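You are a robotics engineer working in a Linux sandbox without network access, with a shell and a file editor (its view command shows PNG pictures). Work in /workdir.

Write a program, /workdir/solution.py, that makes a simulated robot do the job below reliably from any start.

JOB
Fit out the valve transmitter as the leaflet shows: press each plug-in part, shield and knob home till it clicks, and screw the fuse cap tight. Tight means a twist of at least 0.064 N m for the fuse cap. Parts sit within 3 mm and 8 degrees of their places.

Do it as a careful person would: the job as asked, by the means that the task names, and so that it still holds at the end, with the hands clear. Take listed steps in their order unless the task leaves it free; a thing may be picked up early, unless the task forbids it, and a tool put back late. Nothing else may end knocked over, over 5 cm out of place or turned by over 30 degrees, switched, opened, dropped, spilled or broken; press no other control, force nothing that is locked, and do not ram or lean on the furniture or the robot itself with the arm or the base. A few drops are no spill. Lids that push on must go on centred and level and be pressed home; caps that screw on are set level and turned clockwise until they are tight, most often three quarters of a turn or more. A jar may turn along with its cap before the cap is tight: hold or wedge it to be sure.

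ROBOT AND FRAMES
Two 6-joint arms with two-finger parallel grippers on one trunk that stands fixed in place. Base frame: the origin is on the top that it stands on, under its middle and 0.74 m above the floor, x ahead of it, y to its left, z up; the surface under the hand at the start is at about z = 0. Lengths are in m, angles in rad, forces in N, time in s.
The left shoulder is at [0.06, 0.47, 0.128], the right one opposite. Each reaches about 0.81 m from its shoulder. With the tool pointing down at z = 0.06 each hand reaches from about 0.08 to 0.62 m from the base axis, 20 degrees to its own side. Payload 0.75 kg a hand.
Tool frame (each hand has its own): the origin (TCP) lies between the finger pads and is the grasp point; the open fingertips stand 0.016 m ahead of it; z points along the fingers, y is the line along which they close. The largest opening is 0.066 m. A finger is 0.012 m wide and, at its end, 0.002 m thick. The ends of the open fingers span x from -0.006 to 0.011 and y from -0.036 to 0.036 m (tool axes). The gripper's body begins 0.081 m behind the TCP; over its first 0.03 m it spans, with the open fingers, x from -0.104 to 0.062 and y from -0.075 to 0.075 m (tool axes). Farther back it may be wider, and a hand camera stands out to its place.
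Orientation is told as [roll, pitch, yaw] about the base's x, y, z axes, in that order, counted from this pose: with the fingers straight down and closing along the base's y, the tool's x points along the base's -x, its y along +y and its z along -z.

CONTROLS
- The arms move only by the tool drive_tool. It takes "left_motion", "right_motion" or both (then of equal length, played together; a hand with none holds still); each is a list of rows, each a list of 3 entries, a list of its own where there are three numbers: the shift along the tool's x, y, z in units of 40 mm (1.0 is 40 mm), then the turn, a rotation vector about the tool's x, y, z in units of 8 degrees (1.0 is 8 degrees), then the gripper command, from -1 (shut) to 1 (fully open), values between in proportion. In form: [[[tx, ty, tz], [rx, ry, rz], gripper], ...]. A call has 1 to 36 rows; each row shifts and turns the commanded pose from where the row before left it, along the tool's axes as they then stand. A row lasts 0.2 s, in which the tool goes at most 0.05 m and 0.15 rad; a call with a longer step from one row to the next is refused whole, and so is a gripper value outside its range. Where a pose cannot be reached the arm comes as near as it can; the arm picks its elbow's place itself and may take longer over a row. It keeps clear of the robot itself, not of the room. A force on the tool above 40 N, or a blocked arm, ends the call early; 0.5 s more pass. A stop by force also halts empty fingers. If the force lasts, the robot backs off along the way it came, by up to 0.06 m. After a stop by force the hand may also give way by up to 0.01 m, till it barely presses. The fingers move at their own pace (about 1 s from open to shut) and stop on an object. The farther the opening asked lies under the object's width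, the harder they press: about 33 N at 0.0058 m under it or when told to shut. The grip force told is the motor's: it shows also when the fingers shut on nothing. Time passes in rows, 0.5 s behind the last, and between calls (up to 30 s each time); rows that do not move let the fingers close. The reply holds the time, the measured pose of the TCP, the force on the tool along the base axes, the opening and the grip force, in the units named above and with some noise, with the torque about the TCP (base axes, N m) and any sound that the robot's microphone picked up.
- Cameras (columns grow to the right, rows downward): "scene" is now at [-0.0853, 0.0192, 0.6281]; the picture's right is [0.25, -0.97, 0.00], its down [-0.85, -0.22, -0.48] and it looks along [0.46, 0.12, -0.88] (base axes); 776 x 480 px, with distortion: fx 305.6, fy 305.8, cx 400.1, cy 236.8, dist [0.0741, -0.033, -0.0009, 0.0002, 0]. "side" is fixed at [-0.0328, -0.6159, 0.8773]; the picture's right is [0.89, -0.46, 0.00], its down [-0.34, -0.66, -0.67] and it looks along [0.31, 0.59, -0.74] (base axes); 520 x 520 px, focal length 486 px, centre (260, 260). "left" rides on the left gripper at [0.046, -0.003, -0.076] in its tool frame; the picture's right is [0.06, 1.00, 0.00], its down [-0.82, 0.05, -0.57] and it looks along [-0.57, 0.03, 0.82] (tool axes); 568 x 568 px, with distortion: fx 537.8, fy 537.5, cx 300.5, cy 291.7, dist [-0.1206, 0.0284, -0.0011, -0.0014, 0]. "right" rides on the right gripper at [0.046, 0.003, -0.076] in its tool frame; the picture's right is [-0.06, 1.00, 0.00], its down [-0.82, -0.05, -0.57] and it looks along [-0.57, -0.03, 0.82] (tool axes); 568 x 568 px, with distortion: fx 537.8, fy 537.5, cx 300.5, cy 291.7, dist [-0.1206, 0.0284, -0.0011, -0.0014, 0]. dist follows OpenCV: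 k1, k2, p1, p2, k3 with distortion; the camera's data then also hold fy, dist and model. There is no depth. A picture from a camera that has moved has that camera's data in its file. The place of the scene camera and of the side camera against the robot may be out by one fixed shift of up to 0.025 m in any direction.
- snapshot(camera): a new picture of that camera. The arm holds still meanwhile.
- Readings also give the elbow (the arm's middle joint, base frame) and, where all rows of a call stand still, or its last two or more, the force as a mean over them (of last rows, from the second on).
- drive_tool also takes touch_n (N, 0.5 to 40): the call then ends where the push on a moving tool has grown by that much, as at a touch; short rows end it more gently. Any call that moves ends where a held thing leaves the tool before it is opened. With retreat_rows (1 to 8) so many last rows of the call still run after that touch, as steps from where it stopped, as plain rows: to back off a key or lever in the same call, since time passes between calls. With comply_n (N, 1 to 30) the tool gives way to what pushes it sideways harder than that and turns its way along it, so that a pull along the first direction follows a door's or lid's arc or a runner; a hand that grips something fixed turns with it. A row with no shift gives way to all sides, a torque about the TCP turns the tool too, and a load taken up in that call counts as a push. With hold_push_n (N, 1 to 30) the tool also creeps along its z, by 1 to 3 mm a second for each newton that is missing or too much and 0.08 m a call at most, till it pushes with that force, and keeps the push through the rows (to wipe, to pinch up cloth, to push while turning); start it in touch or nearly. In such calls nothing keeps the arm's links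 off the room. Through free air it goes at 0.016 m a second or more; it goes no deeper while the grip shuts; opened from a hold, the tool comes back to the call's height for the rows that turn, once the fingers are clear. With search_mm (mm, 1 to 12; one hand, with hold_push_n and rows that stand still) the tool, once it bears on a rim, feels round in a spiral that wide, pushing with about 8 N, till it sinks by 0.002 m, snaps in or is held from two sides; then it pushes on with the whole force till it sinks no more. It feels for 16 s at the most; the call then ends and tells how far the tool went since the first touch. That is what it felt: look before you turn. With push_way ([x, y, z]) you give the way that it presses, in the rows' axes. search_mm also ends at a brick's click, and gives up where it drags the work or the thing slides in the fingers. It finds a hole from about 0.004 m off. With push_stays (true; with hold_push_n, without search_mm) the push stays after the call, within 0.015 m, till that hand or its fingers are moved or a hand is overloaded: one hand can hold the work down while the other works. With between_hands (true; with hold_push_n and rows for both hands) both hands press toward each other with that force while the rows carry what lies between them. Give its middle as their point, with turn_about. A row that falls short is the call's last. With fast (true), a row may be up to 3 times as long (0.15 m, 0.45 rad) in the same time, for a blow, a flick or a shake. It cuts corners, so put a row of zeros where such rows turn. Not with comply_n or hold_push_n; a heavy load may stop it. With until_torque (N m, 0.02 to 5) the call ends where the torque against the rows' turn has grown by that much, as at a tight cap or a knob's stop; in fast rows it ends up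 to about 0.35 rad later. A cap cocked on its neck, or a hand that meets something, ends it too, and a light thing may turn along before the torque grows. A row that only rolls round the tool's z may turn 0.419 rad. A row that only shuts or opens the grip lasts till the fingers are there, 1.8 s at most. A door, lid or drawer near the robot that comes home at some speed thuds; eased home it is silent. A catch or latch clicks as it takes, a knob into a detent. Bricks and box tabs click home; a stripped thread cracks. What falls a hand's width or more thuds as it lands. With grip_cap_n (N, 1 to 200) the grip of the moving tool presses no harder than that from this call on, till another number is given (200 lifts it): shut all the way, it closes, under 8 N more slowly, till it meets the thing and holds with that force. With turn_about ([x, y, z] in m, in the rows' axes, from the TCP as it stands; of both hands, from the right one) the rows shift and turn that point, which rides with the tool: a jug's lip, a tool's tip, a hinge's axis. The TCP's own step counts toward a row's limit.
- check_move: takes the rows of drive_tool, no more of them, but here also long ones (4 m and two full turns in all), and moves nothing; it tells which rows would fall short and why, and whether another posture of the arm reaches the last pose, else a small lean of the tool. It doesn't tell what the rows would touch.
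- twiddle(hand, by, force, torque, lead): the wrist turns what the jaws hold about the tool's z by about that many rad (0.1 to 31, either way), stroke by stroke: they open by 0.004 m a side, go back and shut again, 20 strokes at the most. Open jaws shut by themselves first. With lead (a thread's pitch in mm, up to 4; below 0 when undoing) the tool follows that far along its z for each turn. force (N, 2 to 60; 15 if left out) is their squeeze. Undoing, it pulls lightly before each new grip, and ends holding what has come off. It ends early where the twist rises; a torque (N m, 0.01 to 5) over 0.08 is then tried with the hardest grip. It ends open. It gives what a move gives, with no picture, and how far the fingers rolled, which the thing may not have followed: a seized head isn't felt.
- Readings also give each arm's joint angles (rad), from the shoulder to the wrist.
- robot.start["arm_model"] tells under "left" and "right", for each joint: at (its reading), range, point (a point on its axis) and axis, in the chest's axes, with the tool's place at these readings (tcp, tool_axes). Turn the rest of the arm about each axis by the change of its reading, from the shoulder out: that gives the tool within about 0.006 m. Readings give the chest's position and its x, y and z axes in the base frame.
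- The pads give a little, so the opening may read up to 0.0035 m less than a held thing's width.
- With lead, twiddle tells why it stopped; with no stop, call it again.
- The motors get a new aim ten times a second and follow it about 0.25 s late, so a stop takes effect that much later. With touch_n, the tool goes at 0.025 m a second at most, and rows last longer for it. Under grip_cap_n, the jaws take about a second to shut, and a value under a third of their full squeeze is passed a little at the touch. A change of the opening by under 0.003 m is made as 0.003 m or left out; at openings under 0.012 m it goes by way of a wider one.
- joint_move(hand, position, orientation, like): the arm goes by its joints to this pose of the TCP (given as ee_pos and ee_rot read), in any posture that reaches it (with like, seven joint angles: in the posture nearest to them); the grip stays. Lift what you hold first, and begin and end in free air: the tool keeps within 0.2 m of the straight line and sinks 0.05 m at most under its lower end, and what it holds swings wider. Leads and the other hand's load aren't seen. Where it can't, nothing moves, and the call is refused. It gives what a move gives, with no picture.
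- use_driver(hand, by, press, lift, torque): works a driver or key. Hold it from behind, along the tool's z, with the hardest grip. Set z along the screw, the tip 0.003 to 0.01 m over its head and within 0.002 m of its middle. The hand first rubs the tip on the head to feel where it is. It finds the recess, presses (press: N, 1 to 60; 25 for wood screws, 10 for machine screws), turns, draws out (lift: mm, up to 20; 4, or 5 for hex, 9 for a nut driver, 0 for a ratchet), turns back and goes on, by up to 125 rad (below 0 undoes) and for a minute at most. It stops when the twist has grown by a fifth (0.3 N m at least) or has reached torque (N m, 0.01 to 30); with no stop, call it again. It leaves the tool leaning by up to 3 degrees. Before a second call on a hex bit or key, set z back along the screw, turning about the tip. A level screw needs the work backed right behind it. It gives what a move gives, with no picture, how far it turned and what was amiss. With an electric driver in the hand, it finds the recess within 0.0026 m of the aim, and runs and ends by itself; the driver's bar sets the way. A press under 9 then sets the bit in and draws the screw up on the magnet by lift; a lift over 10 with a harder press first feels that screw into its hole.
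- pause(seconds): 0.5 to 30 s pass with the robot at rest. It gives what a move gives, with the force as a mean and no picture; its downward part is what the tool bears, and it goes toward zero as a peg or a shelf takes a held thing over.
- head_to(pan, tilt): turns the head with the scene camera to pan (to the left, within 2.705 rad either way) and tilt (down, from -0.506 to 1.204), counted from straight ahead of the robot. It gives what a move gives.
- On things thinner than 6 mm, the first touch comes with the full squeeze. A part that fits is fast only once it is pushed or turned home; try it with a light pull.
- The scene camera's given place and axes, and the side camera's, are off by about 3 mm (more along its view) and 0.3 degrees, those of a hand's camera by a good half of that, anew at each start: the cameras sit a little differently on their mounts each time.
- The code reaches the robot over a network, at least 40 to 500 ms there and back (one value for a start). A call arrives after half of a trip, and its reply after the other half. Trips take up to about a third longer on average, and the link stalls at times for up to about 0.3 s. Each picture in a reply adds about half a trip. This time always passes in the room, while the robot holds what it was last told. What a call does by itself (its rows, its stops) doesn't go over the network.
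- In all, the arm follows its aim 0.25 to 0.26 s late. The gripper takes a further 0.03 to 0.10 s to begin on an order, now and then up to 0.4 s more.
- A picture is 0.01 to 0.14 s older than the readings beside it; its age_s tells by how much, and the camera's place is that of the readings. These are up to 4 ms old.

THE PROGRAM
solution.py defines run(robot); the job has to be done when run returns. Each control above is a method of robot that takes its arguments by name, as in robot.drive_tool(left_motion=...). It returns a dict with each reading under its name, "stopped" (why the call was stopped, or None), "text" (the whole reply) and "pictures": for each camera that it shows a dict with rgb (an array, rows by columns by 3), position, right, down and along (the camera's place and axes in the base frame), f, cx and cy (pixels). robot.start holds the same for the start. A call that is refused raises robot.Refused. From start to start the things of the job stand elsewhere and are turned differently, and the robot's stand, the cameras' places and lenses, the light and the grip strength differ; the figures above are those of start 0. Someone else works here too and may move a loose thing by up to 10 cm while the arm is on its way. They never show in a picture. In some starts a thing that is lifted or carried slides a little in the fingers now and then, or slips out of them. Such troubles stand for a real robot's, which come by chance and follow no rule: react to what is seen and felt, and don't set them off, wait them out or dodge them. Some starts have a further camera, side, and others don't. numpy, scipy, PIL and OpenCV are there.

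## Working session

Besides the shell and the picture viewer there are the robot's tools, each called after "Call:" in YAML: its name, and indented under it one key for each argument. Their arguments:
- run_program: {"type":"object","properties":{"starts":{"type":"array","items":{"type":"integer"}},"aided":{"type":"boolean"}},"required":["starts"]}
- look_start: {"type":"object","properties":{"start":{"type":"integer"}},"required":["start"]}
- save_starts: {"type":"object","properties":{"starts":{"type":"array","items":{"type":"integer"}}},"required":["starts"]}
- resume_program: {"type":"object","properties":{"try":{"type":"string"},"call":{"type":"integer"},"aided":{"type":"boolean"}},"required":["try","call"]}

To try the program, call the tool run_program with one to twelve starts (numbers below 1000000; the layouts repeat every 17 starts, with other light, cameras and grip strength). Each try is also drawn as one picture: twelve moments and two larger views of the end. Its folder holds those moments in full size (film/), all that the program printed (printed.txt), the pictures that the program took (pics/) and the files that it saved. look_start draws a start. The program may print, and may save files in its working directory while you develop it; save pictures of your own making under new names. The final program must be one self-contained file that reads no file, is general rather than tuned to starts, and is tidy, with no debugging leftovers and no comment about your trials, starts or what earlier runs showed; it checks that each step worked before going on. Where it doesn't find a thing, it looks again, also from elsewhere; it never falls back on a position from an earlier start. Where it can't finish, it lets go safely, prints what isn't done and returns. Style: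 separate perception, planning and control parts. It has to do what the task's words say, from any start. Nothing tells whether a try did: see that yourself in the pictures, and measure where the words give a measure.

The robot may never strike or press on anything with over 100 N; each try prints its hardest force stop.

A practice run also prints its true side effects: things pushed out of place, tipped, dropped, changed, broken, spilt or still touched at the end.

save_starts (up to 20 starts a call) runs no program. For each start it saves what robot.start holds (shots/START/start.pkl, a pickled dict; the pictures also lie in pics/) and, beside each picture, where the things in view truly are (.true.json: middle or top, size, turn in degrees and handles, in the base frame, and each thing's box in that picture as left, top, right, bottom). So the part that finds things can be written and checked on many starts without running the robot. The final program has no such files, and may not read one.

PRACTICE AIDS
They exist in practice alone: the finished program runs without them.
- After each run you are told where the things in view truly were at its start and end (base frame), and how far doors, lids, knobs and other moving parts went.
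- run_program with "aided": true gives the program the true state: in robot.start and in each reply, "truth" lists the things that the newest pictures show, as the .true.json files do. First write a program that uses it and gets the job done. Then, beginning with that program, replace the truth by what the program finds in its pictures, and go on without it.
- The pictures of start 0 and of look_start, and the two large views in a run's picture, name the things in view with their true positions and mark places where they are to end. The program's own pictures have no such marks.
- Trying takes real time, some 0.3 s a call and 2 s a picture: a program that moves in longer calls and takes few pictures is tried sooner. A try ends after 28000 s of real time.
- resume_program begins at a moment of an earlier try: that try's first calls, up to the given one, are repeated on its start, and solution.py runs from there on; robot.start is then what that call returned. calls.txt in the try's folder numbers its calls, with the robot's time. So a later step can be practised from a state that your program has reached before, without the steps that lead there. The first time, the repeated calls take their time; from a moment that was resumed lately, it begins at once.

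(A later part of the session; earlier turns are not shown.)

```bash
cd /workdir; cat src/e_parts.py src/i_detect.py src/k_bench.py
```

```text
# ======================================================================
# The parts, in mm: the origin at the middle of the foot, z up the part
# ======================================================================

def turned_outline(profile, circles, cores):
    """A round part from its profile of (radius, height) pairs, its circular edges and its opaque lengths."""
    outline = Outline()
    for lower, upper in zip(profile, profile[1:]):
        if upper[1] - lower[1] > 1.8:
            outline.flank(0, 0, lower, upper, int(np.hypot(*np.subtract(upper, lower)) / 2.2) + 1)
    for radius, height in circles:
        outline.circle(0, 0, height, radius, int(2.4 * radius) + 4)
    for radius, bottom, top in cores:
        outline.tube(0, 0, bottom, top, 0, radius)
    return outline


def valve_outline(profile, circles, cores, plate):
    radius, bottom, top = plate
    outline = turned_outline(profile, circles, cores + [plate])
    outline.flank(0, 0, (radius, bottom + 2), (radius, top - 2), int((top - bottom) / 4))
    return outline


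def can_outline(half_x, half_y, height, seam=None):
    outline = Outline()
    outline.block((-half_x, -half_y, 0), (half_x, half_y, height), 1.5, 1.8)
    if seam:
        outline.rectangle(0, 0, seam, half_x, half_y, 3)
    return outline


def marks_on(body, pins=(), pin_length=0, rings=()):
    """Details that show at one end of a part only: pins at (x, y) places, and rings of (radius, height)."""
    outline = Outline()
    outline.tubes, outline.boxes = body.tubes, body.boxes
    for x, y in pins:
        outline.line((x, y, -0.8), (x, y, -pin_length), 4)
    for radius, height in rings:
        outline.circle(0, 0, height, radius, 20)
    return outline


def pin_ring(radius):
    return [(radius * np.cos(angle), radius * np.sin(angle)) for angle in np.arange(16) * np.pi / 8]


@dataclass
class Kind:
    """What a kind of part looks like and where it can be held."""
    name: str
    half: tuple         # half its size along x and y
    height: float
    pins: float
    is_round: bool
    lies: bool          # how it is usually found
    outline: Outline
    colours: list       # (from height, to height, colour)
    marks: Outline = None

    @property
    def bulk(self):
        return self.height * self.half[X] * self.half[Y]


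# Colours as the logarithm of red to green, blue to green and brightness, against the table's; then the leeway of each.
ORANGE = (0.51, -0.41, -0.43), (0.14, 0.17, 0.4)
BROWN = (0.19, 0.02, -0.9), (0.1, 0.1, 0.35)
GLASS = (-0.09, 0.17, -0.42), (0.05, 0.06, 0.25)
SILVER = (-0.07, 0.18, 0.1), (0.05, 0.06, 0.7)
BLACK = (-0.06, 0.15, -1.0), (0.08, 0.09, 0.4)
GREEN = (-0.74, -0.32, -0.5), (0.35, 0.2, 0.35)
STEEL = (-0.06, 0.17, 0.1), (0.06, 0.08, 0.7)
MAROON = (0.76, 0.14, -0.42), (0.3, 0.1, 0.45)
CREAM = (-0.02, 0.02, 0.41), (0.05, 0.07, 0.35)
CRYSTAL_COLOURS = {"red": ((0.87, 0.12, -0.43), (0.35, 0.1, 0.45)), "yellow": ((0.1, -0.95, 0), (0.08, 0.45, 0.45)),
                   "blue": ((-0.41, 0.8, -0.3), (0.25, 0.3, 0.45))}


def describe_kinds():
    coil = turned_outline([(15, 1.6), (15, 21), (15.7, 21), (15.7, 55), (15, 55), (15, 58.4)],
                          [(13.4, 0), (15, 1.6), (15, 58.4), (13.4, 60)], [(13.4, 0, 60), (15, 1.6, 58.4)])
    output = valve_outline([(16.4, 1.5), (16.4, 21.2), (15.7, 21.2), (18, 27.5), (18, 74), (12.9, 82.8), (6.3, 85.2),
                            (4.4, 85.2), (4.4, 95)], [(14.9, 0), (16.4, 1.5), (16.4, 21.2), (3.9, 95.2), (15.5, 31.6),
                                                      (15.5, 68.7)],
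                           [(14.9, 0, 2), (16.4, 1.5, 21.2), (3.9, 85, 95.2)], (11.1, 31.6, 68.7))
    small = valve_outline([(10.5, 1.2), (10.5, 37.5), (5.4, 44.4), (2.1, 47.7)], [(9.3, 0), (9.1, 8.2), (9.1, 33.3)],
                          [(9.3, 0, 3)], (6.7, 8.2, 33.3))
    shield = turned_outline([(15.5, 0), (15.5, 59.5)], [(15.5, 0), (15.5, 59.5)], [(15.5, 0, 59.5)])
    cooler = turned_outline([(12.9, 1), (12.9, 18)], [(12.9, 18), (12.9, 1), (8, 18)], [(12.9, 0, 18)])
    fuse = turned_outline([(5, 1), (5, 37)], [(4.3, 38), (5, 28.4), (5, 9.6), (5, 1)], [(5, 1, 37), (4.3, 0, 38)])
    cap = turned_outline([(12.3, 0), (12.3, 20), (13.1, 20), (13.1, 31)], [(12.3, 0), (13.1, 31)],
                         [(12.3, 0, 20), (13.1, 20, 31)])
    knob = turned_outline([(15.8, 0), (15.8, 2.3), (11.8, 2.3), (11.8, 21)], [(15.8, 0), (15.8, 2.3), (11.8, 21)],
                          [(15.8, 0, 2.3), (11.8, 0, 21)])
    relay, crystal = can_outline(14, 14, 37, 7), can_outline(4.5, 9.5, 24)
    crystal_pins = marks_on(crystal, [(0, side * y) for side in (-1, 1) for y in (5.5, 6.7)], 4)
    kinds = [
        Kind("coil", (15.8, 15.8), 60, 7, True, True, coil, [(4, 56, ORANGE)], marks_on(coil, pin_ring(9), 7)),
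        Kind("output valve", (18, 18), 95.2, 9, True, True, output, [(4, 18, BROWN), (35, 65, GLASS)]),
        Kind("cooler", (12.9, 12.9), 18, 0, True, False, cooler, [(16, 18, SILVER)]),
        Kind("small valve", (10.5, 10.5), 47.7, 6.5, True, True, small, [(12, 30, GLASS)],
             marks_on(small, pin_ring(6), 6.5)),
        Kind("shield", (15.5, 15.5), 59.5, 0, True, True, shield, [(5, 55, BLACK)], marks_on(shield, rings=[(5.6, 59.5)])),
        Kind("relay", (14, 14), 37, 7, False, True, relay, [(1.5, 5.5, BLACK), (10, 34, GREEN)]),
        Kind("fuse", (5, 5), 38, 0, True, False, fuse, [(30, 37, STEEL)]),
        Kind("fuse cap", (13.1, 13.1), 31, 0, True, False, cap, [(20, 31, MAROON)]),
        Kind("knob", (15.8, 15.8), 21, 0, True, False, knob, [(18, 21, CREAM)])]
    kinds += [Kind(name + " crystal", (4.5, 9.5), 24, 4, False, True, crystal, [(4, 20, colour)], crystal_pins)
              for name, colour in CRYSTAL_COLOURS.items()]
    return {kind.name: kind for kind in kinds}


KINDS = describe_kinds()
PART_COUNTS = {name: 1 for name in KINDS} | {"output valve": 2, "cooler": 2, "small valve": 3, "shield": 3, "knob": 2}


def resting_pose(kind, posture):
    """A part's pose on a table, with the middle of its footprint at the origin."""
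    if posture == "standing":
        return np.eye(4)
    if posture == "upside down":
        return shift(z=kind.height * MM) @ spin(X, np.pi)
    if posture == "lying":
        return shift(-kind.height / 2 * MM, 0, kind.half[X] * MM) @ spin(Y, np.pi / 2)
    return shift(-kind.height / 2 * MM, 0, kind.half[Y] * MM) @ spin(Y, np.pi / 2) @ spin(Z, np.pi / 2)


def postures_of(kind):
    """The ways in which a part can rest on the table, the usual one first."""
    postures = ["lying", "standing"] if kind.lies else ["standing", "lying"]
    if not kind.name.endswith("valve") and kind.name != "fuse":
        postures.append("upside down")
    return postures + ["on edge"] * (kind.half[X] != kind.half[Y])


# Round parts that are thinner in places: radius, from height, to height.
STEPPED = {"output valve": [(18, -9, 84), (4.5, 84, 95.2)], "knob": [(11.8, 0, 21), (15.8, 0, 2.3)]}


def part_solids(kind, pose):
    if not kind.is_round:
        return [Solid.box(pose, *[(-half * MM, half * MM) for half in kind.half], (-kind.pins * MM, kind.height * MM))]
    posts = STEPPED.get(kind.name, [(kind.half[X], -kind.pins, kind.height)])
    return [Solid.post(pose, *np.array(post) * MM) for post in posts]


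def part_balls(kind, pose):
    """Balls that cover a part."""
    radius = (kind.half[X] if kind.is_round else np.hypot(*kind.half) * 0.9) * MM
    ends = np.array([(0, 0, -kind.pins * MM + 0.6 * radius), (0, 0, kind.height * MM - 0.6 * radius)])
    return ball_row(*move_points(pose, ends), int(kind.height * MM / radius) + 2, radius)


@dataclass(eq=False)
class Part:
    kind: Kind
    pose: np.ndarray
    posture: str
    score: float = 0.0
    certainty: float = 1.0  # how well its foot is known from its top
    seat: "Seat" = None     # where it stands on the chassis, if it does
    misfits: Counter = field(default_factory=Counter)       # how often each seat has failed to take it

    @property
    def middle(self):
        return (self.pose @ (0, 0, self.kind.height / 2 * MM, 1))[:3]

    def solids(self):
        return part_solids(self.kind, self.pose)

    def overlaps(self, other):
        """Whether the two could not both be there."""
        small, big = sorted((self, other), key=lambda part: part.kind.bulk)
        spine = move_points(small.pose, np.linspace(0.1, 0.8, 7)[:, None] * (0, 0, small.kind.height * MM))
        return big.solids()[0].distance(spine).min() - min(small.kind.half) * MM < -0.004


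# Where the fingers may hold each kind: from height, to height, and the widths there along y and along x.
HOLDS = {"coil": (3, 58, (31, 31)), "output valve": (28, 73, (36, 36)), "cooler": (2, 18, (25.8, 25.8)),
         "small valve": (3, 37, (21, 21)), "shield": (2, 59, (31, 31)), "relay": (2, 36, (28, 28)),
         "fuse": (2, 37, (10, 10)), "fuse cap": (3, 31, (25.5, 25.5)), "knob": (5, 21, (23.5, 23.5))}
HOLDS |= {name + " crystal": (1, 23, (19, 9)) for name in CRYSTAL_COLOURS}
# Where the fingertips press on each kind from above: the height, and the opening between them.
PRESSES = {"coil": (60, 12), "output valve": (85, 14), "cooler": (18, 12), "small valve": (45, 9), "shield": (59.5, 18),
           "relay": (37, 12), "knob": (21, 12)} | {name + " crystal": (24, 0) for name in CRYSTAL_COLOURS}
# Kinds whose members look alike, though each may latch on one of their seats only.
PAIRED = ("shield", "knob")


@dataclass(eq=False)
class Seat:
    """Where a part is to stand, in mm on the chassis: its foot, and the foot's height at the rim it has to pass."""
    kind: str
    x: float
    y: float
    z: float
    rim: float
    clear: float = 0        # the height of whatever the part has to be lowered over first
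    clicks: bool = True

    @property
    def depth(self):
        return (self.rim - self.z) * MM

    @property
    def lift(self):
        """How far above the seat the part is free to move sideways."""
        return (max(self.rim + KINDS[self.kind].pins, self.clear) - self.z) * MM

    def pose(self, chassis):
        return chassis @ shift(self.x * MM, self.y * MM, self.z * MM)


def leaflet_steps():
    """The seats in the order in which the leaflet fills them."""
    def inside(kind, socket, clicks=True):
        return Seat(kind, *socket[:2], KINDS[kind].pins - 1, socket[-1], clicks=clicks)

    seats = [inside("coil", COIL_SOCKET)] + [inside("output valve", socket) for socket in OUTPUT_SOCKETS]
    seats += [Seat("cooler", *socket[:2], 93.5, 103.3, clicks=False) for socket in OUTPUT_SOCKETS]
    seats += [inside("small valve", socket) for socket in SMALL_SOCKETS]
    seats += [Seat("shield", *socket[:2], -1, socket[-1], 54) for socket in SMALL_SOCKETS]
    seats += [inside("relay", RELAY_SOCKET), inside("fuse", FUSE_HOLDER, False)]
    seats += [Seat("fuse cap", *FUSE_HOLDER[:2], 18.8, FUSE_HOLDER[-1], 38, False)]
    seats += [inside(colour + " crystal", socket) for colour, socket in CRYSTAL_SOCKETS.items()]
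    return seats + [Seat("knob", *shaft[:2], 4.6, shaft[-1]) for shaft in SHAFTS]


# ======================================================================
# Perception: measuring a part
# ======================================================================

VIEW_SLACK = np.array([0.0004] * 3 + [0.002] * 3)
LEAST_EVIDENCE = 0.3


def pose_prior(kind, pose, frame, spread):
    """What is known of a part's pose, in its own frame, if it may be off by a spread in another frame."""
    carry = adjoint(inverse(frame) @ pose)
    return carry.T @ np.diag(np.asarray(spread, float) ** -2) @ carry + np.diag([0] * 5 + [1e8 * kind.is_round])


def resting_prior(part, reach=0.004, turn=0.1):
    return pose_prior(part.kind, part.pose, shift(*part.middle), (reach, reach, 0.0008, 0.008, 0.008, turn))


def fit_views(pictures, outline, guess, prior, widths, screens=(), slack=VIEW_SLACK):
    """Fits one pose to several pictures, each of which may be a little off; gives it and how each picture sees it."""
    own_prior = np.diag(slack ** -2)
    pose, errors = guess, np.zeros((len(pictures), 6))

    def as_seen():
        return [p.pose @ from_vector(error) @ inverse(p.pose) @ pose for p, error in zip(pictures, errors)]

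    for width in widths:
        views = []
        for index, (picture, seen) in enumerate(zip(pictures, as_seen())):
            match = EdgeMatch(picture, outline, seen, width * picture.sharpness(seen), screens)
            if match.count >= 8:
                views.append((index, match, adjoint(inverse(seen) @ picture.pose)))
        drift, change, steps = to_vector(inverse(guess) @ pose), np.zeros(6), np.zeros_like(errors)
        for _ in range(3):
            matrix, vector, solvers = prior.copy(), -prior @ drift, []
            for index, match, carry in views:
                information, pull, _ = match.equations(change + carry @ steps[index])
                own = np.linalg.inv(carry.T @ information @ carry + own_prior)
                own_pull, link = carry.T @ pull - own_prior @ errors[index], information @ carry
                matrix += information - link @ own @ link.T
                vector += pull - link @ own @ own_pull
                solvers.append((index, own, own_pull, link))
            change = np.linalg.solve(matrix, vector)
            for index, own, own_pull, link in solvers:
                steps[index] = own @ (own_pull - link.T @ change)
        pose, errors = pose @ from_vector(change), errors + steps
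    return pose, as_seen()


def edge_evidence(picture, outline, pose, screens=()):
    """For each edge point in sight, how clearly the picture has an edge there that runs the right way, from 0 to 1."""
    _, pixels, tangents = edge_samples(picture, outline, pose, screens)
    if not len(pixels):
        return np.zeros(0)
    normals = np.c_[-tangents[:, 1], tangents[:, 0]]
    grid = np.stack(np.meshgrid(np.arange(-2, 3), (-1.5, 0, 1.5)), -1).reshape(-1, 2)
    patches = sample_image(picture.tones, pixels[:, None] + grid[:, :1] * normals[:, None] + grid[:, 1:] * tangents[:, None])
    patches = patches.reshape(-1, 3, 5, 3)
    across = np.linalg.norm((patches[:, :, 2:] - patches[:, :, :-2]).mean(1), axis=2).max(1) / 2
    along = np.linalg.norm((patches[:, 2, 1:4] - patches[:, 0, 1:4]).mean(1), axis=1) / 3
    edge = np.maximum(across - 2 * along - 0.4, 0)
    return edge / (edge + 2.5)


def colour_features(rgb):
    red, green, blue = np.moveaxis(np.log(rgb.astype(np.float32) + 4), -1, 0)
    return np.stack([red - green, blue - green, (red + green + blue) / 3], -1)


def colour_match(features, colour):
    return np.exp(-0.25 * (((features - np.float32(colour[0])) / np.float32(colour[1])) ** 2).sum(-1))


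def seen_colours(picture, kind, pose, screens):
    """The colour, against the table's, of each coloured stretch of a part; nan where it is out of sight."""
    eye = (inverse(pose) @ picture.pose[:, 3])[:3]
    colours = np.full((len(kind.colours), 3), np.nan)
    for row, (bottom, top, _) in zip(colours, kind.colours):
< truncated lines 310-340 >
...ths=(2.5, 1.6, 1)):
    """Refines the pose of a part on the table, and scores how well it matches."""
    pictures = best_pictures(pictures, part.middle, screens, 5)
    part.pose, seen = fit_views(pictures, part.kind.outline, part.pose, resting_prior(part), widths, screens)
    part.score = likeness(part.kind, pictures, seen, screens)
    return part


def slid_guesses(picture, outline, pose, plane, screens, reach=0.012, count=3):
    """The likeliest poses of a thing that may have slid in the x-y plane of a frame, and turned in it."""
    maps = edge_maps(picture, 3)
    steps = np.arange(-reach, reach + 1e-6, 0.001)
    slides = np.stack(np.meshgrid(steps, steps), -1).reshape(-1, 2) @ plane[:3, :2].T
    guesses = []
    for turn in np.arange(-32, 33, 4) * DEG:
        guess = plane @ spin(Z, turn) @ inverse(plane) @ pose
        points, _, tangents = edge_samples(picture, outline, guess, screens)
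        pixels = picture.project(move_points(guess, points) + slides[:, None])
        cells = (np.clip(pixels, 0, picture.size - 3) / 3).astype(int)
        found = np.where(picture.shows(pixels), maps[direction_bins(tangents), cells[..., 1], cells[..., 0]], 0.15)
        scores = found.sum(1) / (len(points) + 20)
        guesses.append((scores.max(), shift(*slides[scores.argmax()]) @ guess))
    return [guess for _, guess in sorted(guesses, key=lambda pair: -pair[0])[:count]]


def track(picture, kind, pose, plane, screens, spread):
    """Measures a part near where it is expected, unless it has clearly slid; gives its pose and edge evidence."""
    results = []
    for index, guess in enumerate([pose] + slid_guesses(picture, kind.outline, pose, plane, screens)):
        prior = pose_prior(kind, guess, plane, spread)
        widths = (2, 1.4, 1) if index else (4, 3, 2, 1.4, 1)
        seen = fit_views([picture], kind.outline, guess, prior, widths, screens)[1][0]
        evidence = np.r_[edge_evidence(picture, kind.outline, seen, screens), np.zeros(15)].mean()
        results.append((evidence - 0.06 * bool(index), seen, evidence))
    trace("   track", np.array([r[2] for r in results]) * 100, [to_vector(inverse(plane) @ r[1] @ inverse(pose) @ plane)[[0, 1, 5]] * (1e3, 1e3, 57) for r in results])
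    return max(results, key=lambda result: result[0])[1:]


# ======================================================================
# Perception: finding parts on the table
# ======================================================================

CELL = 0.0015
LEAST_SCORE = 0.25
LEVELS = np.array([0, 5, 10, 15, 20, 30, 38]) * MM


class TopView:
    """Edges and colours of many pictures, laid together on level planes over a patch of the table."""

    def __init__(self, pictures, low, high, screens, is_open):
        self.low = np.array(low)
        self.x, self.y = np.meshgrid(*[np.arange(a, b, CELL) for a, b in zip(low, high)])
        self.is_open = is_open(np.stack([self.x, self.y, np.full_like(self.x, 0.005)], -1))
        edges = np.zeros((len(LEVELS), 8) + self.x.shape, np.float32)
        colours = np.zeros((len(LEVELS),) + self.x.shape + (3,), np.float32)
        weights = np.full((len(LEVELS),) + self.x.shape, 1e-3, np.float32)
        for picture in pictures:
            for level, height in enumerate(LEVELS):
                window, pixels, weight = self.coverage(picture, height, screens)
                if window is not None:
                    edges[level][(slice(None),) + window] += weight * oriented_edges(sample_image(picture.tones, pixels))
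                    features = colour_features(sample_image(picture.rgb, pixels)) - picture.table
                    colours[level][window] += weight[..., None] * features
                    weights[level][window] += weight
        self.edges = edges / (weights[:, None] + 0.25)
        self.colours = colours / weights[..., None]

    def coverage(self, picture, height, screens):
        """The cells that a picture shows at a height: their window, their pixels and how well they are seen."""
        coarse = np.stack(np.broadcast_arrays(self.x[::4, ::4], self.y[::4, ::4], height), -1)
        eye = picture.pose[:3, 3]
        steep = unit(eye - coarse)[..., Z]
        shows = picture.shows(picture.project(coarse)) & (steep > 0.6) & ((coarse - eye) @ picture.pose[:3, Z] > 0.03)
        shows[shows] = ~screened(coarse[shows], eye, screens)
        if not shows.any():
            return None, None, None
        rows, columns = np.nonzero(shows)
        window = np.s_[4 * rows.min():4 * rows.max() + 1, 4 * columns.min():4 * columns.max() + 1]
        pixels = picture.project(np.stack(np.broadcast_arrays(self.x[window], self.y[window], height), -1))
        weight = np.kron(shows * steep ** 4, np.ones((4, 4)))[window] * picture.shows(pixels)
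        return window, pixels, cv2.erode(weight.astype(np.float32), np.ones((3, 3)))

    def summed(self, maps, offsets):
        """For each cell, the mean of what the maps hold at the offsets from it."""
        total = np.zeros(self.x.shape, np.float32)
        rows, columns = total.shape
        for image, (dx, dy) in zip(maps, np.round(offsets / CELL).astype(int)):
            total[max(-dy, 0):rows - max(dy, 0), max(-dx, 0):columns - max(dx, 0)] += \
                image[max(dy, 0):rows + min(dy, 0), max(dx, 0):columns + min(dx, 0)]
        return total / len(offsets)

    def scores(self, kind, pose, tints):
        """How much each cell looks like the middle of a part in this pose."""
        points, directions = kind.outline.seen_from((inverse(pose) @ (0, 0, 5, 1))[:3])
        points, directions = move_points(pose, points), directions @ pose[:3, :3].T
        kept = np.flatnonzero(np.abs(directions[:, Z]) < 0.8)
        kept = kept[::max(len(kept) // 45, 1)]
        levels, ways = np.abs(points[kept, Z:] - LEVELS).argmin(1), direction_bins(directions[kept, :2])
        edge = self.summed([self.edges[level, way] for level, way in zip(levels, ways)], points[kept, :2])
        spots = [(tint, (pose @ (0, 0, z * MM, 1))[:2]) for tint, (bottom, top, _) in zip(tints, kind.colours)
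                 for z in np.linspace(bottom, top, 3)]
        tint = self.summed([image for image, _ in spots], np.array([offset for _, offset in spots]))
        return edge * np.sqrt(tint + 0.05)

    def candidates(self, kind, posture, count):
        """The likeliest places of a kind of part in a posture."""
        rest = resting_pose(kind, posture)
        upright = abs(rest[Z, Z]) > 0.7
        level = np.abs((kind.height if upright else 2 * rest[Z, 3] / MM - 2) * MM - LEVELS).argmin()
        tints = [cv2.blur(colour_match(self.colours[level], colour), (3, 3)) for _, _, colour in kind.colours]
        turns = [0.0] if upright and kind.is_round else np.arange(0, 360, 6 if kind.height > 55 else 10) * DEG
        best, best_turn = np.zeros(self.x.shape, np.float32), np.zeros(self.x.shape)
        for turn in turns:
            scores = self.scores(kind, spin(Z, turn) @ rest, tints) * self.is_open
            best_turn[scores > best] = turn
            best = np.maximum(best, scores)
        found = []
        for _ in range(count):
            cell = np.unravel_index(best.argmax(), best.shape)
            pose = shift(self.x[cell], self.y[cell]) @ spin(Z, best_turn[cell]) @ rest
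            found.append(Part(kind, pose, posture, float(best[cell])))
            best[np.hypot(self.x - self.x[cell], self.y - self.y[cell]) < 0.012] = 0
        return found

    def leave_out(self, part):
        points = np.stack([self.x, self.y, np.full_like(self.x, part.middle[Z])], -1)
        self.is_open &= part.solids()[0].distance(points) > 0.003


def marks_evidence(pictures, kind, pose, screens):
    """The summed evidence for a part's one-ended details, and the number of points that it rests on."""
    prior = pose_prior(kind, pose, pose, [0.001] * 3 + [0.01] * 3)
    seen = fit_views(pictures, kind.outline, pose, prior, (1.2, 0.8), screens)[1]
    evidence = np.concatenate([edge_evidence(p, kind.marks, view, screens) for p, view in zip(pictures, seen)])
    return evidence.sum(), len(evidence)


def way_round_merit(part, pictures, screens):
    """A part's score, raised by the one-ended details that are seen and lowered by those that should be but are not."""
    near = best_pictures(pictures, part.middle, screens, 5)
    if part.kind.marks is None or not near:
        return part.score
    total, count = marks_evidence(near, part.kind, part.pose, screens)
    return part.score + (total - 0.14 * count) / (count + 10)


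def turned_round(part):
    """The part end for end, about the middle of its body and, if it lies, about that of its whole length."""
    kind, upright = part.kind, abs(part.pose[Z, Z]) > 0.7
    posture = {"standing": "upside down", "upside down": "standing"}.get(part.posture, part.posture)
    turn = spin(X if upright else int(np.abs(part.pose[Z, :2]).argmax()), np.pi)
    return [Part(kind, part.pose @ shift(z=length * MM) @ turn, posture)
            for length in {kind.height, kind.height - kind.pins * (not upright)}]


def right_way_round(part, pictures, screens):
    """Of a part and the same part turned end for end, the one that matches better, and by how much."""
    given = appraise(Part(part.kind, part.pose, part.posture), pictures, screens)
    turned = max((appraise(other, pictures, screens) for other in turned_round(part)), key=lambda other: other.score)
    lead = way_round_merit(given, pictures, screens) - way_round_merit(turned, pictures, screens)
    trace("   way round", part.kind.name, lead, given.score, turned.score)
    return given if lead > 0 else turned, lead


def find_parts(view, pictures, bench, any_posture):
    """Looks for the parts that are lacking on the bench, the biggest first."""
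    found, known, lacking, screens = [], bench.parts, bench.lacking(), bench.screens()
    for part in known:
        view.leave_out(part)
    for kind in sorted((KINDS[name] for name in lacking), key=lambda k: -k.bulk):
        postures = postures_of(kind) if any_posture else postures_of(kind)[:1]
        candidates = [appraise(candidate, pictures, screens) for posture in postures
                      for candidate in view.candidates(kind, posture, lacking[kind.name] + (6 if kind.bulk < 1500 else 2))]
        chosen, phantoms = [], [phantom for phantom in bench.phantoms if phantom.kind is kind]
        for part in sorted(candidates, key=lambda candidate: -candidate.score):
            clashes = any(part.overlaps(other) for other in known + found + chosen)
            clashes |= any(np.linalg.norm(part.middle - phantom.middle) < 0.005 for phantom in phantoms)
            if part.score > LEAST_SCORE and not clashes and len(chosen) < lacking[kind.name]:
                if part.posture != "standing" or kind.lies:
                    part, lead = right_way_round(part, pictures, screens)
                    part.certainty = min(abs(lead), 0.9) * (kind.name != "shield")
                chosen.append(part)
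                view.leave_out(part)
        found += chosen
    return found


# ======================================================================
# Perception: what is known of the bench
# ======================================================================

UNKNOWN_HEIGHT = 0.045
# Until the chassis and the leaflet are found, the arms stay out of everywhere that they may be.
UNKNOWN_SOLIDS = [Solid.box(shift(), (0.17, 0.48), (-0.22, 0.25), (0, 0.115)),
                  Solid.box(shift(), (0.46, 0.9), (-0.32, 0.35), (0, 0.14)),
                  Solid.box(shift(), (0.52, 0.9), (-0.32, 0.35), (0, 0.29)),
                  Solid.box(shift(), (-1, 1), (0.585, 0.9), (0, 1)), Solid.box(shift(), (0.68, 1), (-1, 1), (0, 1))]


class Bench:
    def __init__(self):
        self.calibration = None
        self.leaflet = None
        self.surveyed = False
        self.parts = []
        self.last_seen = []     # near where parts have gone missing
        self.phantoms = []      # parts that a close look did not bear out
        self.table_colours = dict.fromkeys(SIDES, np.zeros(3))

    @property
    def chassis(self):
        return self.calibration.chassis

    def fixtures(self):
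        if self.leaflet is None:
            return list(UNKNOWN_SOLIDS)
        return chassis_solids(self.chassis) + [leaflet_solid(self.leaflet)]

    def loose_parts(self):
        return [part for part in self.parts if part.posture != "fitted"]

    def solids(self, without=()):
        """Everything that is in an arm's way."""
        return self.fixtures() + [solid for part in self.parts if part not in without for solid in part.solids()]

    def screens(self):
        return [(BULK_OUTLINE, self.chassis), (LEAFLET_OUTLINE, self.leaflet)]

    def screens_round(self, part):
        """All that may hide a part."""
        others = [(other.kind.outline, other.pose) for other in self.parts if other is not part]
        return self.screens() + [(CHASSIS_OUTLINE, self.chassis)] + others

    def lose(self, part, near):
        self.parts.remove(part)
        self.last_seen.append(near)

    def lacking(self):
        """How many parts of each kind have yet to be found."""
        return Counter(PART_COUNTS) - Counter(part.kind.name for part in self.parts)

    def is_open(self, points, margin=0.0):
        """Which points, just over the table, are clear of its fixtures."""
        on_table = (points - self.chassis[:3, 3]) @ self.chassis[:3, :2] / MM
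        free = ((on_table > TABLE[0]) & (on_table < TABLE[1])).all(-1)
        in_leaflet = (points - self.leaflet[:3, 3]) @ self.leaflet[:3, :2] / MM
        free &= (in_leaflet[..., X] < 0) | (np.abs(in_leaflet[..., Y]) > LEAFLET_SIZE[1] / 2)
        bulk = [box_solid(self.chassis, corners) for corners in [FOOTPRINT] + RACKS]
        for solid in bulk + POLE_SOLIDS + base_solids("left") + base_solids("right"):
            free &= solid.distance(points) > margin
        return free

    def open_table(self, spacing, margin=0.0):
        """A grid of points just over the table, where there are no fixtures."""
        x, y = np.meshgrid(*[np.arange(low * MM, high * MM, spacing) for low, high in zip(*TABLE)])
        points = move_points(self.chassis, np.c_[x.ravel(), y.ravel(), np.full(x.size, 0.01 - DECK_HEIGHT)])
        return points[self.is_open(points, margin) & (points[:, X] > -0.02)]

    def note_table_colour(self, picture):
        points = self.open_table(0.012, 0.004) * (1, 1, 0)
        pixels = picture.project(points)
        shows = picture.shows(pixels) & ((points - picture.pose[:3, 3]) @ picture.pose[:3, Z] > 0.03)
        shows[shows] = ~screened(points[shows], picture.pose[:3, 3], self.screens(), 0.003)
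        if shows.sum() > 25:
            colours = colour_features(sample_image(picture.rgb, pixels[None, shows])[0])
            self.table_colours[picture.side] = np.median(colours, 0)
        picture.table = self.table_colours[picture.side]
```

```bash
cd /workdir; cat src/p_routes.py src/t_crew.py src/w_job.py
```

```text
# ======================================================================
# Planning: which part to move, with which hand, and where to
# ======================================================================

PARKED = {"left": np.array([0.0, -0.35, 1.55, 0, 1.7, 0]), "right": np.array([-0.3, -0.35, 1.55, 0, 1.7, 0])}
MOVE_COST = 7.0
AWKWARD = 9.0
STANDS_ALONE = ("shield", "cooler", "fuse cap", "knob")


@dataclass
class Move:
    """One part taken up by one arm and put down again; cost is that of its whole way to its seat."""
    part: Part
    side: str
    grasp: np.ndarray
    width: float
    start: Stance
    place: Place
    end: Stance
    cost: float


class Planner:
    def __init__(self, bench):
        self.bench = bench
        self.open_seats = leaflet_steps()
        self.setbacks = []      # (side, tool pose) pairs at which something went wrong

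    def spaces(self, without=(), filled=()):
        """Each arm's free space, leaving out some parts, and as it will be once some seats are filled."""
        calibration = self.bench.calibration
        solids = self.bench.solids(without)
        solids += [solid for seat in filled for solid in part_solids(KINDS[seat.kind], seat.pose(self.bench.chassis))]
        return [FreeSpace(calibration.kinematics[side], calibration.offsets[side], 0.0, solids, PARKED[OTHER_SIDE[side]])
                for side in SIDES]

    def accesses(self, spaces, kind, place):
        return [Access(space, kind, place, grasps_of(kind.name), self.setbacks) for space in spaces]

    def seat_place(self, seat):
        lowest = seat.depth + 0.002 if KINDS[seat.kind].pins or seat.kind == "fuse" else 0.002
        return Place(seat.pose(self.bench.chassis), "fitted", seat.lift, lowest, seat=seat)

    def present_place(self, part):
        if part.seat:
            return self.seat_place(part.seat)
        return Place(part.pose, part.posture, 0.016 * (part.posture == "racked"), slant=0.55)

    def free_spots(self, part, count=9):
        """Well spread spots on the table with room all round."""
        bench = self.bench
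        points = bench.open_table(0.02)
        solids = bench.solids([part]) + POLE_SOLIDS + base_solids("left") + base_solids("right")
        room = np.min([solid.distance(points) for solid in solids], axis=0) - (part.kind.height / 2 + part.kind.pins) * MM
        reach = np.min([np.linalg.norm((points - SHOULDER[side])[:, :2], axis=1) for side in SIDES], axis=0)
        merit = np.minimum(room, 0.05) - 0.1 * np.abs(reach - 0.33)
        merit[(room < 0.015) | (points[:, X] < 0.1) | (np.abs(points[:, Y]) > 0.53)] = -1
        spots = []
        while len(spots) < count and merit.max() > -1:
            spots.append(points[merit.argmax()] * (1, 1, 0))
            merit[np.linalg.norm((points - spots[-1])[:, :2], axis=1) < 0.11] = -1
        return spots

    def resting_places(self, part):
        """Where a part can be put down to be taken up in another way."""
        kind, bench, places = part.kind, self.bench, []
        for spot in self.free_spots(part):
            places += [Place(shift(*spot) @ spin(Z, turn) @ resting_pose(kind, "lying"), "lying", cost=0.5)
                       for turn in np.arange(12) * 30 * DEG]
            if kind.name in STANDS_ALONE:
                places.append(Place(shift(*spot), "standing", cost=0.5))
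        others = [other for other in bench.parts if other is not part]
        for x, y, rim in RACK_HOLES.get(kind.name, ()):
            pose = bench.chassis @ shift(x * MM, y * MM, (RACK_FLOOR + kind.pins) * MM)
            if all(other.solids()[0].distance(pose[:3, 3]) > max(kind.half) * MM + 0.008 for other in others):
                depth = (rim - RACK_FLOOR) * MM
                turns = [0] if kind.is_round else np.arange(0, 360 / len(like_turns(kind)), 15) * DEG
                places += [Place(pose @ spin(Z, turn), "racked", depth, depth + (2 - kind.pins) * MM, 1.5) for turn in turns]
        return places

    def route(self, part, seat, places=(), filled=None):
        """The first move on the best way to a seat, if need be by way of the places; None if there is no way.

        With `filled`, the seats that will be taken by then, the part only goes to one of the places for now.
        """
        kind, grasps, spaces = part.kind, grasps_of(part.kind.name), self.spaces([part])
        goal = self.seat_place(seat)
        source = self.accesses(spaces, kind, self.present_place(part))
        stops = [self.accesses(spaces if filled is None else self.spaces([part], filled), kind, goal)]
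        stops += [self.accesses(spaces, kind, place) for place in places]
        places = [goal, *places]
        for own, final in zip(source, stops[0]):
            own.check(np.isfinite(final.costs) if len(places) == 1 else None)
            final.check(np.isfinite(own.costs) if len(places) == 1 else None)
        taking = np.array([access.costs for access in source]) + grasps.costs + MOVE_COST
        while True:
            at = np.array([[access.costs for access in stop] for stop in stops])
            extra = np.array([place.cost for place in places])
            onward = np.r_[0, np.full(len(places) - 1, np.inf)]
            putting = at + np.where(np.arange(len(places))[:, None, None] == 0, grasps.press_costs, 0)
            for _ in range(3):
                holding = (putting + onward[:, None, None]).min(0)
                onward[1:] = ((at + grasps.costs + holding).min((1, 2)) + MOVE_COST + extra)[1:]
            ending = putting + onward[:, None, None]
            first = taking + ending[(filled is not None):].min(0, initial=np.inf)
            if not np.isfinite(first.min()):
                return None
            arm, grasp = np.unravel_index(first.argmin(), first.shape)
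            legs = [((filled is not None) + ending[(filled is not None):, arm, grasp].argmin(), arm, grasp)]
            used = [stops[legs[0][0]][arm]]
            while legs[-1][0] != 0 and len(legs) < 5:
                stop = legs[-1][0]
                next_arm, next_grasp = np.unravel_index((at[stop] + grasps.costs + ending.min(0)).argmin(), first.shape)
                legs.append((ending[:, next_arm, next_grasp].argmin(), next_arm, next_grasp))
                used += [stops[stop][next_arm], stops[legs[-1][0]][next_arm]]
            unchecked = [access for access in used if not access.checked]
            if not unchecked:
                return Move(part, SIDES[arm], grasps.poses[grasp], grasps.widths[grasp], source[arm].stance(grasp),
                            places[legs[0][0]], used[0].stance(grasp), first.min())
            for access in set(unchecked):
                access.check()

    def redirect(self, move, grasp, places):
        """The move as it has to be if the part is really held in this grasp, to the best of the places; or None."""
        grasps = Grasps(grasp[None], np.array([move.width]), np.zeros(1), np.zeros(1))
        space = self.spaces([move.part])[SIDES.index(move.side)]
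        options = [(Access(space, move.part.kind, place, grasps, self.setbacks), place) for place in places]
        for access, _ in options:
            access.check()
        options = [(access, place) for access, place in options if np.isfinite(access.costs[0])]
        if not options:
            return None
        access, place = min(options, key=lambda option: option[0].costs[0] + option[1].cost)
        return replace(move, grasp=grasp, place=place, end=access.stance(0))

    def way_to_table(self, move, grasp):
        """As redirect, to anywhere on the table, and from as little above it as will do."""
        places = [place for place in self.resting_places(move.part) if place.posture != "racked"]
        raised = ([replace(place, pose=shift(z=drop) @ place.pose, slant=0.3) for place in places]
                  for drop in (0, 0.004, 0.01, 0.02))
        return next(filter(None, (self.redirect(move, grasp, choice) for choice in raised)), None)

    def pick_cost(self, part, without=(), filled=()):
        """How awkward it is at best to take a part up."""
        accesses = self.accesses(self.spaces([part, *without], filled), part.kind, self.present_place(part))
        for access in accesses:
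            access.check()
        return min((access.costs + access.grasps.costs).min() for access in accesses)

    def pressing(self, part):
        """The side and the tool pose for pressing on top of a part; None if neither arm gets there."""
        presses = presses_of(part.kind)
        accesses = [Access(space, part.kind, Place(part.pose, part.posture), presses) for space in self.spaces([part])]
        for access in accesses:
            access.check()
        costs = np.array([access.costs + presses.costs for access in accesses])
        arm, press = np.unravel_index(costs.argmin(), costs.shape)
        if not np.isfinite(costs.min()):
            return None
        return SIDES[arm], accesses[arm].stance(press).pose @ presses.poses[press]

    def seats_for(self, part):
        """The open seats at which a part is to be tried next."""
        seats = [seat for seat in self.open_seats if seat.kind == part.kind.name]
        if part.kind.name not in PAIRED:
            return seats[:1]
        return [seat for seat in seats if part.misfits[seat] == min(part.misfits[other] for other in seats)]

    def put_aside(self, part):
        """A move that takes a part to somewhere from where it can be fitted when its turn comes."""
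        turn = [seat.kind for seat in self.open_seats].index(part.kind.name)
        return self.route(part, self.open_seats[turn], self.resting_places(part), self.open_seats[:turn])

    def make_room(self, part):
        """A move that takes away a neighbour which keeps the hand from a part."""
        others = [other for other in self.bench.loose_parts() if other is not part]
        others.sort(key=lambda other: other.solids()[0].distance(part.middle))
        for count in range(1, 4):
            if self.pick_cost(part, others[:count]) < 2 * AWKWARD:
                return next(filter(None, map(self.put_aside, others[:count][::-1])), None)
        return None

    def rescue(self, move):
        """A move that takes a part away before the given move would shut it in."""
        for part in self.bench.loose_parts():
            if part is not move.part and np.linalg.norm((part.middle - move.end.pose[:3, 3])[:2]) < 0.2:
                later = self.pick_cost(part, [move.part], [move.place.seat])
                if later > AWKWARD and self.pick_cost(part) < later - 3:
                    rescue = self.put_aside(part)
                    if rescue:
                        return rescue
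        return None

    def next_move(self):
        """The next move towards the leaflet's first open step; None if there is none."""
        for part in self.bench.loose_parts():
            if part.seat:
                return self.put_aside(part)
        parts = [part for part in self.bench.loose_parts() if part.kind.name == self.open_seats[0].kind]
        pairs = [(part, self.seats_for(part)[0]) for part in parts]
        moves = [self.route(part, seat) for part, seat in pairs]
        if min((move.cost for move in moves if move), default=np.inf) > 2 * MOVE_COST + AWKWARD:
            moves = [self.route(part, seat, self.resting_places(part)) for part, seat in pairs]
        move = min(filter(None, moves), key=lambda candidate: candidate.cost, default=None)
        if move is None:
            return next(filter(None, map(self.make_room, parts)), None)
        return move.place.seat and self.rescue(move) or move


# ======================================================================
# Control: moving about and looking
# ======================================================================

TRAVEL_HEIGHT = 0.026


class Trouble(Exception):
    """A step did not work out."""


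class Crew:
    """Both arms, with their cameras, at the bench."""

    def __init__(self, robot):
        self.robot = robot
        self.bench = Bench()
        self.arms = {side: Arm(robot, side) for side in SIDES}
        self.last_pictures = {}

    def space(self, side, without=(), height=None, other_q=None):
        """An arm's free space; unless told otherwise it keeps above whatever may lie on the table unseen."""
        arm, other = self.arms[side], self.arms[OTHER_SIDE[side]]
        if height is None:
            height = TRAVEL_HEIGHT if self.bench.surveyed else UNKNOWN_HEIGHT
        return FreeSpace(arm.kinematics, arm.offsets, height, self.bench.solids(without), other.q if other_q is None else other_q)

    def travel(self, side, goal, load=NO_LOAD, without=()):
        arm = self.arms[side]
        opening = arm.opening
        for _ in range(3):
            space = self.space(side, without)
            start = np.clip(arm.q, space.low + 0.002, space.high - 0.002)
            corners = PathFinder(space, start, goal, arm.opening, load).find()
            if corners is None:
                raise Trouble("no free way for the %s arm" % side)
            stopped = arm.follow(np.concatenate([joint_line(a, b) for a, b in zip(corners, corners[1:])]))
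            trace("travel", side, len(corners), stopped, (arm.q - goal) * 1e3)
            if len(load) and arm.opening < opening - 0.004:
                raise Trouble("the %s hand has lost its load" % side)
            if not stopped and np.abs(arm.q - goal).max() < 0.04:
                return
            arm.relax()
        raise Trouble("the %s arm does not get through" % side)

    def park(self, side):
        if joint_distance(self.arms[side].q, PARKED[side]) > 0.15:
            self.travel(side, PARKED[side])

    def snap(self, side):
        arm = self.arms[side]
        picture = Picture(self.robot.snapshot(camera=side)["pictures"][side], side, arm.read_q, arm.opening)
        self.bench.calibration.place(picture)
        self.bench.note_table_colour(picture)
        self.last_pictures[side] = picture
        return picture

    def tour(self, side, postures):
        """Takes a picture in each of the postures that the arm gets to."""
        pictures = []
        for q in nearest_first(self.arms[side].q, postures):
            try:
                self.park(OTHER_SIDE[side])
                self.travel(side, q)
                self.arms[side].open_to(FULL_OPENING)
                pictures.append(self.snap(side))
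            except Trouble:
                continue
        return pictures

    def head_picture(self, pan, tilt):
        self.robot.head_to(pan=pan, tilt=tilt)
        return Picture(self.robot.snapshot(camera="scene")["pictures"]["scene"])

    def find_fixtures(self):
        """Finds the chassis and the leaflet with the head's camera."""
        mounts = {side: inverse(arm.read_pose) @ camera_pose(self.robot.start["pictures"][side])
                  for side, arm in self.arms.items()}
        for side, arm in self.arms.items():
            arm.relax()
            self.park(side)
        for pan, tilt in ((0.04, 0.85), (0.25, 0.95), (-0.2, 0.75), (0.0, 1.05)):
            picture = self.head_picture(pan, tilt)
            chassis = find_chassis(picture)
            if chassis is None:
                continue
            anchor_head_picture(picture, chassis)
            leaflet = find_leaflet(picture, chassis)
            if leaflet is not None:
                self.bench.calibration, self.bench.leaflet = Calibration(mounts, chassis), leaflet
                return
        raise Trouble("the transmitter and its leaflet are not to be seen")

    def calibrate(self):
        """Looks at the chassis from many sides to learn where the hands really are; gives the pictures."""
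        bench, pictures, lacking = self.bench, [], SIDES
        leaflet_from_chassis = inverse(bench.chassis) @ bench.leaflet
        for _ in range(3):
            for side in lacking:
                taken = [PARKED[side]] + [picture.read_q for picture in pictures if picture.side == side]
                self.park(OTHER_SIDE[side])
                views = calibration_views(self.space(side), bench.calibration.mounts[side], bench.chassis, 9, taken)
                pictures += self.tour(side, views)
            agreeing = bench.calibration.learn(pictures)
            trace("calibration", agreeing, to_vector(bench.chassis) * 1e3, bench.calibration.numbers[3:] * 1e3)
            lacking = [side for side in SIDES if agreeing[side] < 7]
            if not lacking:
                bench.leaflet = bench.chassis @ leaflet_from_chassis
                for side, arm in self.arms.items():
                    arm.offsets, arm.kinematics = bench.calibration.offsets[side], bench.calibration.kinematics[side]
                return pictures
        raise Trouble("the hand cameras do not agree on where the transmitter is")

    def scan(self, points, times, earlier=()):
        """Takes pictures from above until each of the points has been seen so many times."""
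        bench, views, sights = self.bench, [], []
        wanted = np.full(len(points), times)
        for picture in earlier:
            wanted -= in_sight(picture, picture.pose[None], points, bench.screens())[0]
        targets = np.unique(np.round(points[:, :2] / 0.08), axis=0) * 0.08
        cameras = np.concatenate([camera_ring((x, y, 0), (0.33,), (0, 20), 4, 6) for x, y in targets])
        for side in SIDES:
            space = self.space(side, (), UNKNOWN_HEIGHT, PARKED[OTHER_SIDE[side]])
            own = cameras[cameras[:, Y, 3] * np.sign(SHOULDER[side][Y]) > -0.05]
            poses, postures = reachable_views(space, bench.calibration.mounts[side], own)
            views += [(pose, (side, q)) for pose, q in zip(poses, postures)]
            lens = self.last_pictures[side]
            lens.opening = FULL_OPENING
            lens.block_fingers(bench.calibration.mounts[side])
            sights.append(in_sight(lens, poses, points, bench.screens()))
        chosen = covering_views(views, np.concatenate(sights), wanted, 8)
        order = sorted(SIDES, key=lambda side: -joint_distance(self.arms[side].q, PARKED[side]))
        return [picture for side in order for picture in self.tour(side, [q for s, q in chosen if s == side])]

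    def look_closely(self, point, direction, screens):
        """A close picture of a point from about a direction, in a list; empty if none can be had."""
        spaces = [self.space(side, (), UNKNOWN_HEIGHT, PARKED[OTHER_SIDE[side]]) for side in SIDES]
        postures = {side: arm.q for side, arm in self.arms.items()}
        view = close_view(spaces, self.bench.calibration.mounts, point, direction, screens, postures)
        return self.tour(view[0], [view[1]]) if view else []

    def examine(self, part, earlier=()):
        """Looks closely at a part from two sides, to see whether it is there and which end is its foot."""
        screens, pictures = self.bench.screens_round(part), list(earlier)
        ways = part.pose[:3, Z] if abs(part.pose[Z, Z]) < 0.7 else unit((part.middle - self.bench.chassis[:3, 3]) * (1, 1, 0))
        for height, way in ((-0.002, -1), ((part.kind.height + 2) * MM, 1)):
            end = (part.pose @ (0, 0, height, 1))[:3] if abs(part.pose[Z, Z]) < 0.7 else part.middle
            direction = unit(way * ways + (0.8 if part.kind.name == "shield" else 2) * UP)
            pictures += self.look_closely(end, direction, screens)
        if part.posture == "racked" or part.posture == "standing" and not part.kind.lies:
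            seen = appraise(replace(part), pictures, screens)
        else:
            seen = right_way_round(part, pictures, screens)[0]
        trace("PIC", "examine", pictures, [(part.kind.outline, seen.pose), (part.kind.marks, seen.pose)])
        trace("   examine", part.kind.name, seen.score, len(pictures))
        if seen.score < LEAST_SCORE:
            self.bench.lose(part, part.middle)
            self.bench.phantoms.append(part)
        else:
            part.pose, part.posture, part.certainty = seen.pose, seen.posture, 1.0

    def is_seated(self, part):
        """Looks whether a part stands where it should on the chassis."""
        screens = self.bench.screens_round(part)
        for bearing in (np.pi, 2.0, -2.0):
            pictures = self.look_closely(part.middle, unit(spin(Z, bearing)[:3, X] + UP), screens)
            prior = pose_prior(part.kind, part.pose, part.pose, (0.001, 0.001, 0.002, 0.03, 0.03, 0.03))
            pose, seen = fit_views(pictures, part.kind.outline, part.pose, prior, (3, 2, 1.4, 1), screens)
            score = likeness(part.kind, pictures, seen, screens)
            trace("PIC", "seated", pictures, [(part.kind.outline, pose)])
            trace("   seated", part.kind.name, score, to_vector(inverse(part.pose) @ pose) * 1e3)
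            if score > LEAST_SCORE and is_near(part.pose, pose, 0.0028, 0.12):
                return True
        return False

    def unexplained_clicks(self):
        """How many more latches have been heard to take than there are parts known to be latched."""
        latched = sum(part.posture == "fitted" and part.seat.clicks for part in self.bench.parts)
        return sum(arm.clicks for arm in self.arms.values()) - latched

    def search(self, around=None, earlier=()):
        """Looks for the parts that are lacking near a point; without one, takes stock of the whole table afresh."""
        bench = self.bench
        points = bench.open_table(0.02)
        if around is None:
            bench.parts = [part for part in bench.parts if part.posture in ("fitted", "racked")]
            bench.surveyed = False
        else:
            points = points[np.linalg.norm((points - around)[:, :2], axis=1) < 0.17]
        pictures = list(earlier) + self.scan(points, 2, earlier)
        view = TopView(pictures, points.min(0)[:2] - 0.02, points.max(0)[:2] + 0.02, bench.screens(), bench.is_open)
        for any_posture in (False, True) if earlier else (True,):
            bench.parts += find_parts(view, pictures, bench, any_posture)
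        bench.surveyed = True
        trace("search", around, len(pictures), dict(bench.lacking()), [(p.kind.name, p.posture, round(p.score, 2)) for p in bench.loose_parts()])


# ======================================================================
# The job
# ======================================================================

MOST_MOVES = 16
MOST_SEARCHES = 3


class Job:
    def __init__(self, robot):
        self.crew = Crew(robot)
        self.bench = self.crew.bench
        self.planner = Planner(self.bench)

    def survey(self):
        self.crew.find_fixtures()
        self.crew.search(earlier=self.crew.calibrate())

    def find(self, name):
        """Makes sure that the parts gone missing are found again, and that one of a kind is at hand."""
        bench = self.bench
        while bench.last_seen:
            self.crew.search(bench.last_seen.pop())
        for _ in range(MOST_SEARCHES):
            if any(part.kind.name == name for part in bench.loose_parts()):
                return
            self.crew.search()
            bench.phantoms.clear()
        raise Trouble("no %s is to be found" % name)

    def fit_one(self, name):
        """Brings a part of a kind to a seat, moving it or others about as it takes."""
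        for _ in range(MOST_MOVES):
            self.find(name)
            for part in self.bench.loose_parts():
                if part.kind.name == name and part.certainty < 0.2 and part.posture != "racked":
                    self.crew.examine(part)
            if self.bench.last_seen:
                continue
            move = self.planner.next_move()
            if move is None:
                trace("NO MOVE")
                self.planner.setbacks.clear()
                self.crew.search()
                continue
            trace("MOVE", move)
            try:
                Handling(self.crew, self.planner, move).carry_out()
            except Trouble as trouble:
                trace("TROUBLE", trouble)
            part = move.part
            if part.posture == "fitted":
                if part.seat.clicks or self.crew.is_seated(part):
                    return part
                part.posture = "racked"
        raise Trouble("the %s could not be fitted" % name)

    def refasten(self, near):
        """Presses the parts round a seat home again if one of them has been heard to come loose."""
        fitted = [part for part in self.bench.parts if part.posture == "fitted" and part.kind.name in PRESSES]
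        topmost = {(part.seat.x, part.seat.y): part for part in sorted(fitted, key=lambda part: part.middle[Z])}
        for part in sorted(topmost.values(), key=lambda part: np.hypot(part.seat.x - near.x, part.seat.y - near.y))[:4]:
            if self.crew.unexplained_clicks() < 0:
                trace("REFASTEN", part.kind.name)
                press_home(self.crew, self.planner, part)
        if self.crew.unexplained_clicks() < 0:
            raise Trouble("a part near the %s has come loose" % near.kind)

    def fit_all(self):
        open_seats = self.planner.open_seats
        while open_seats:
            trace("STEP", self)
            part = self.fit_one(open_seats[0].kind)
            if part.kind.name == "fuse cap":
                tighten_cap(self.crew, part)
            self.refasten(part.seat)
            open_seats.remove(part.seat)

    def stand_down(self):
        for side in SIDES:
            try:
                self.crew.park(side)
            except Trouble as trouble:
                print("Stopped: %s." % trouble)


def run(robot):
    job = Job(robot)
    try:
        job.survey()
        job.fit_all()
    except (Trouble, robot.Refused) as trouble:
        print("Stopped: %s." % trouble)
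        print("Not done: " + ", ".join(seat.kind for seat in job.planner.open_seats))
    job.stand_down()
```

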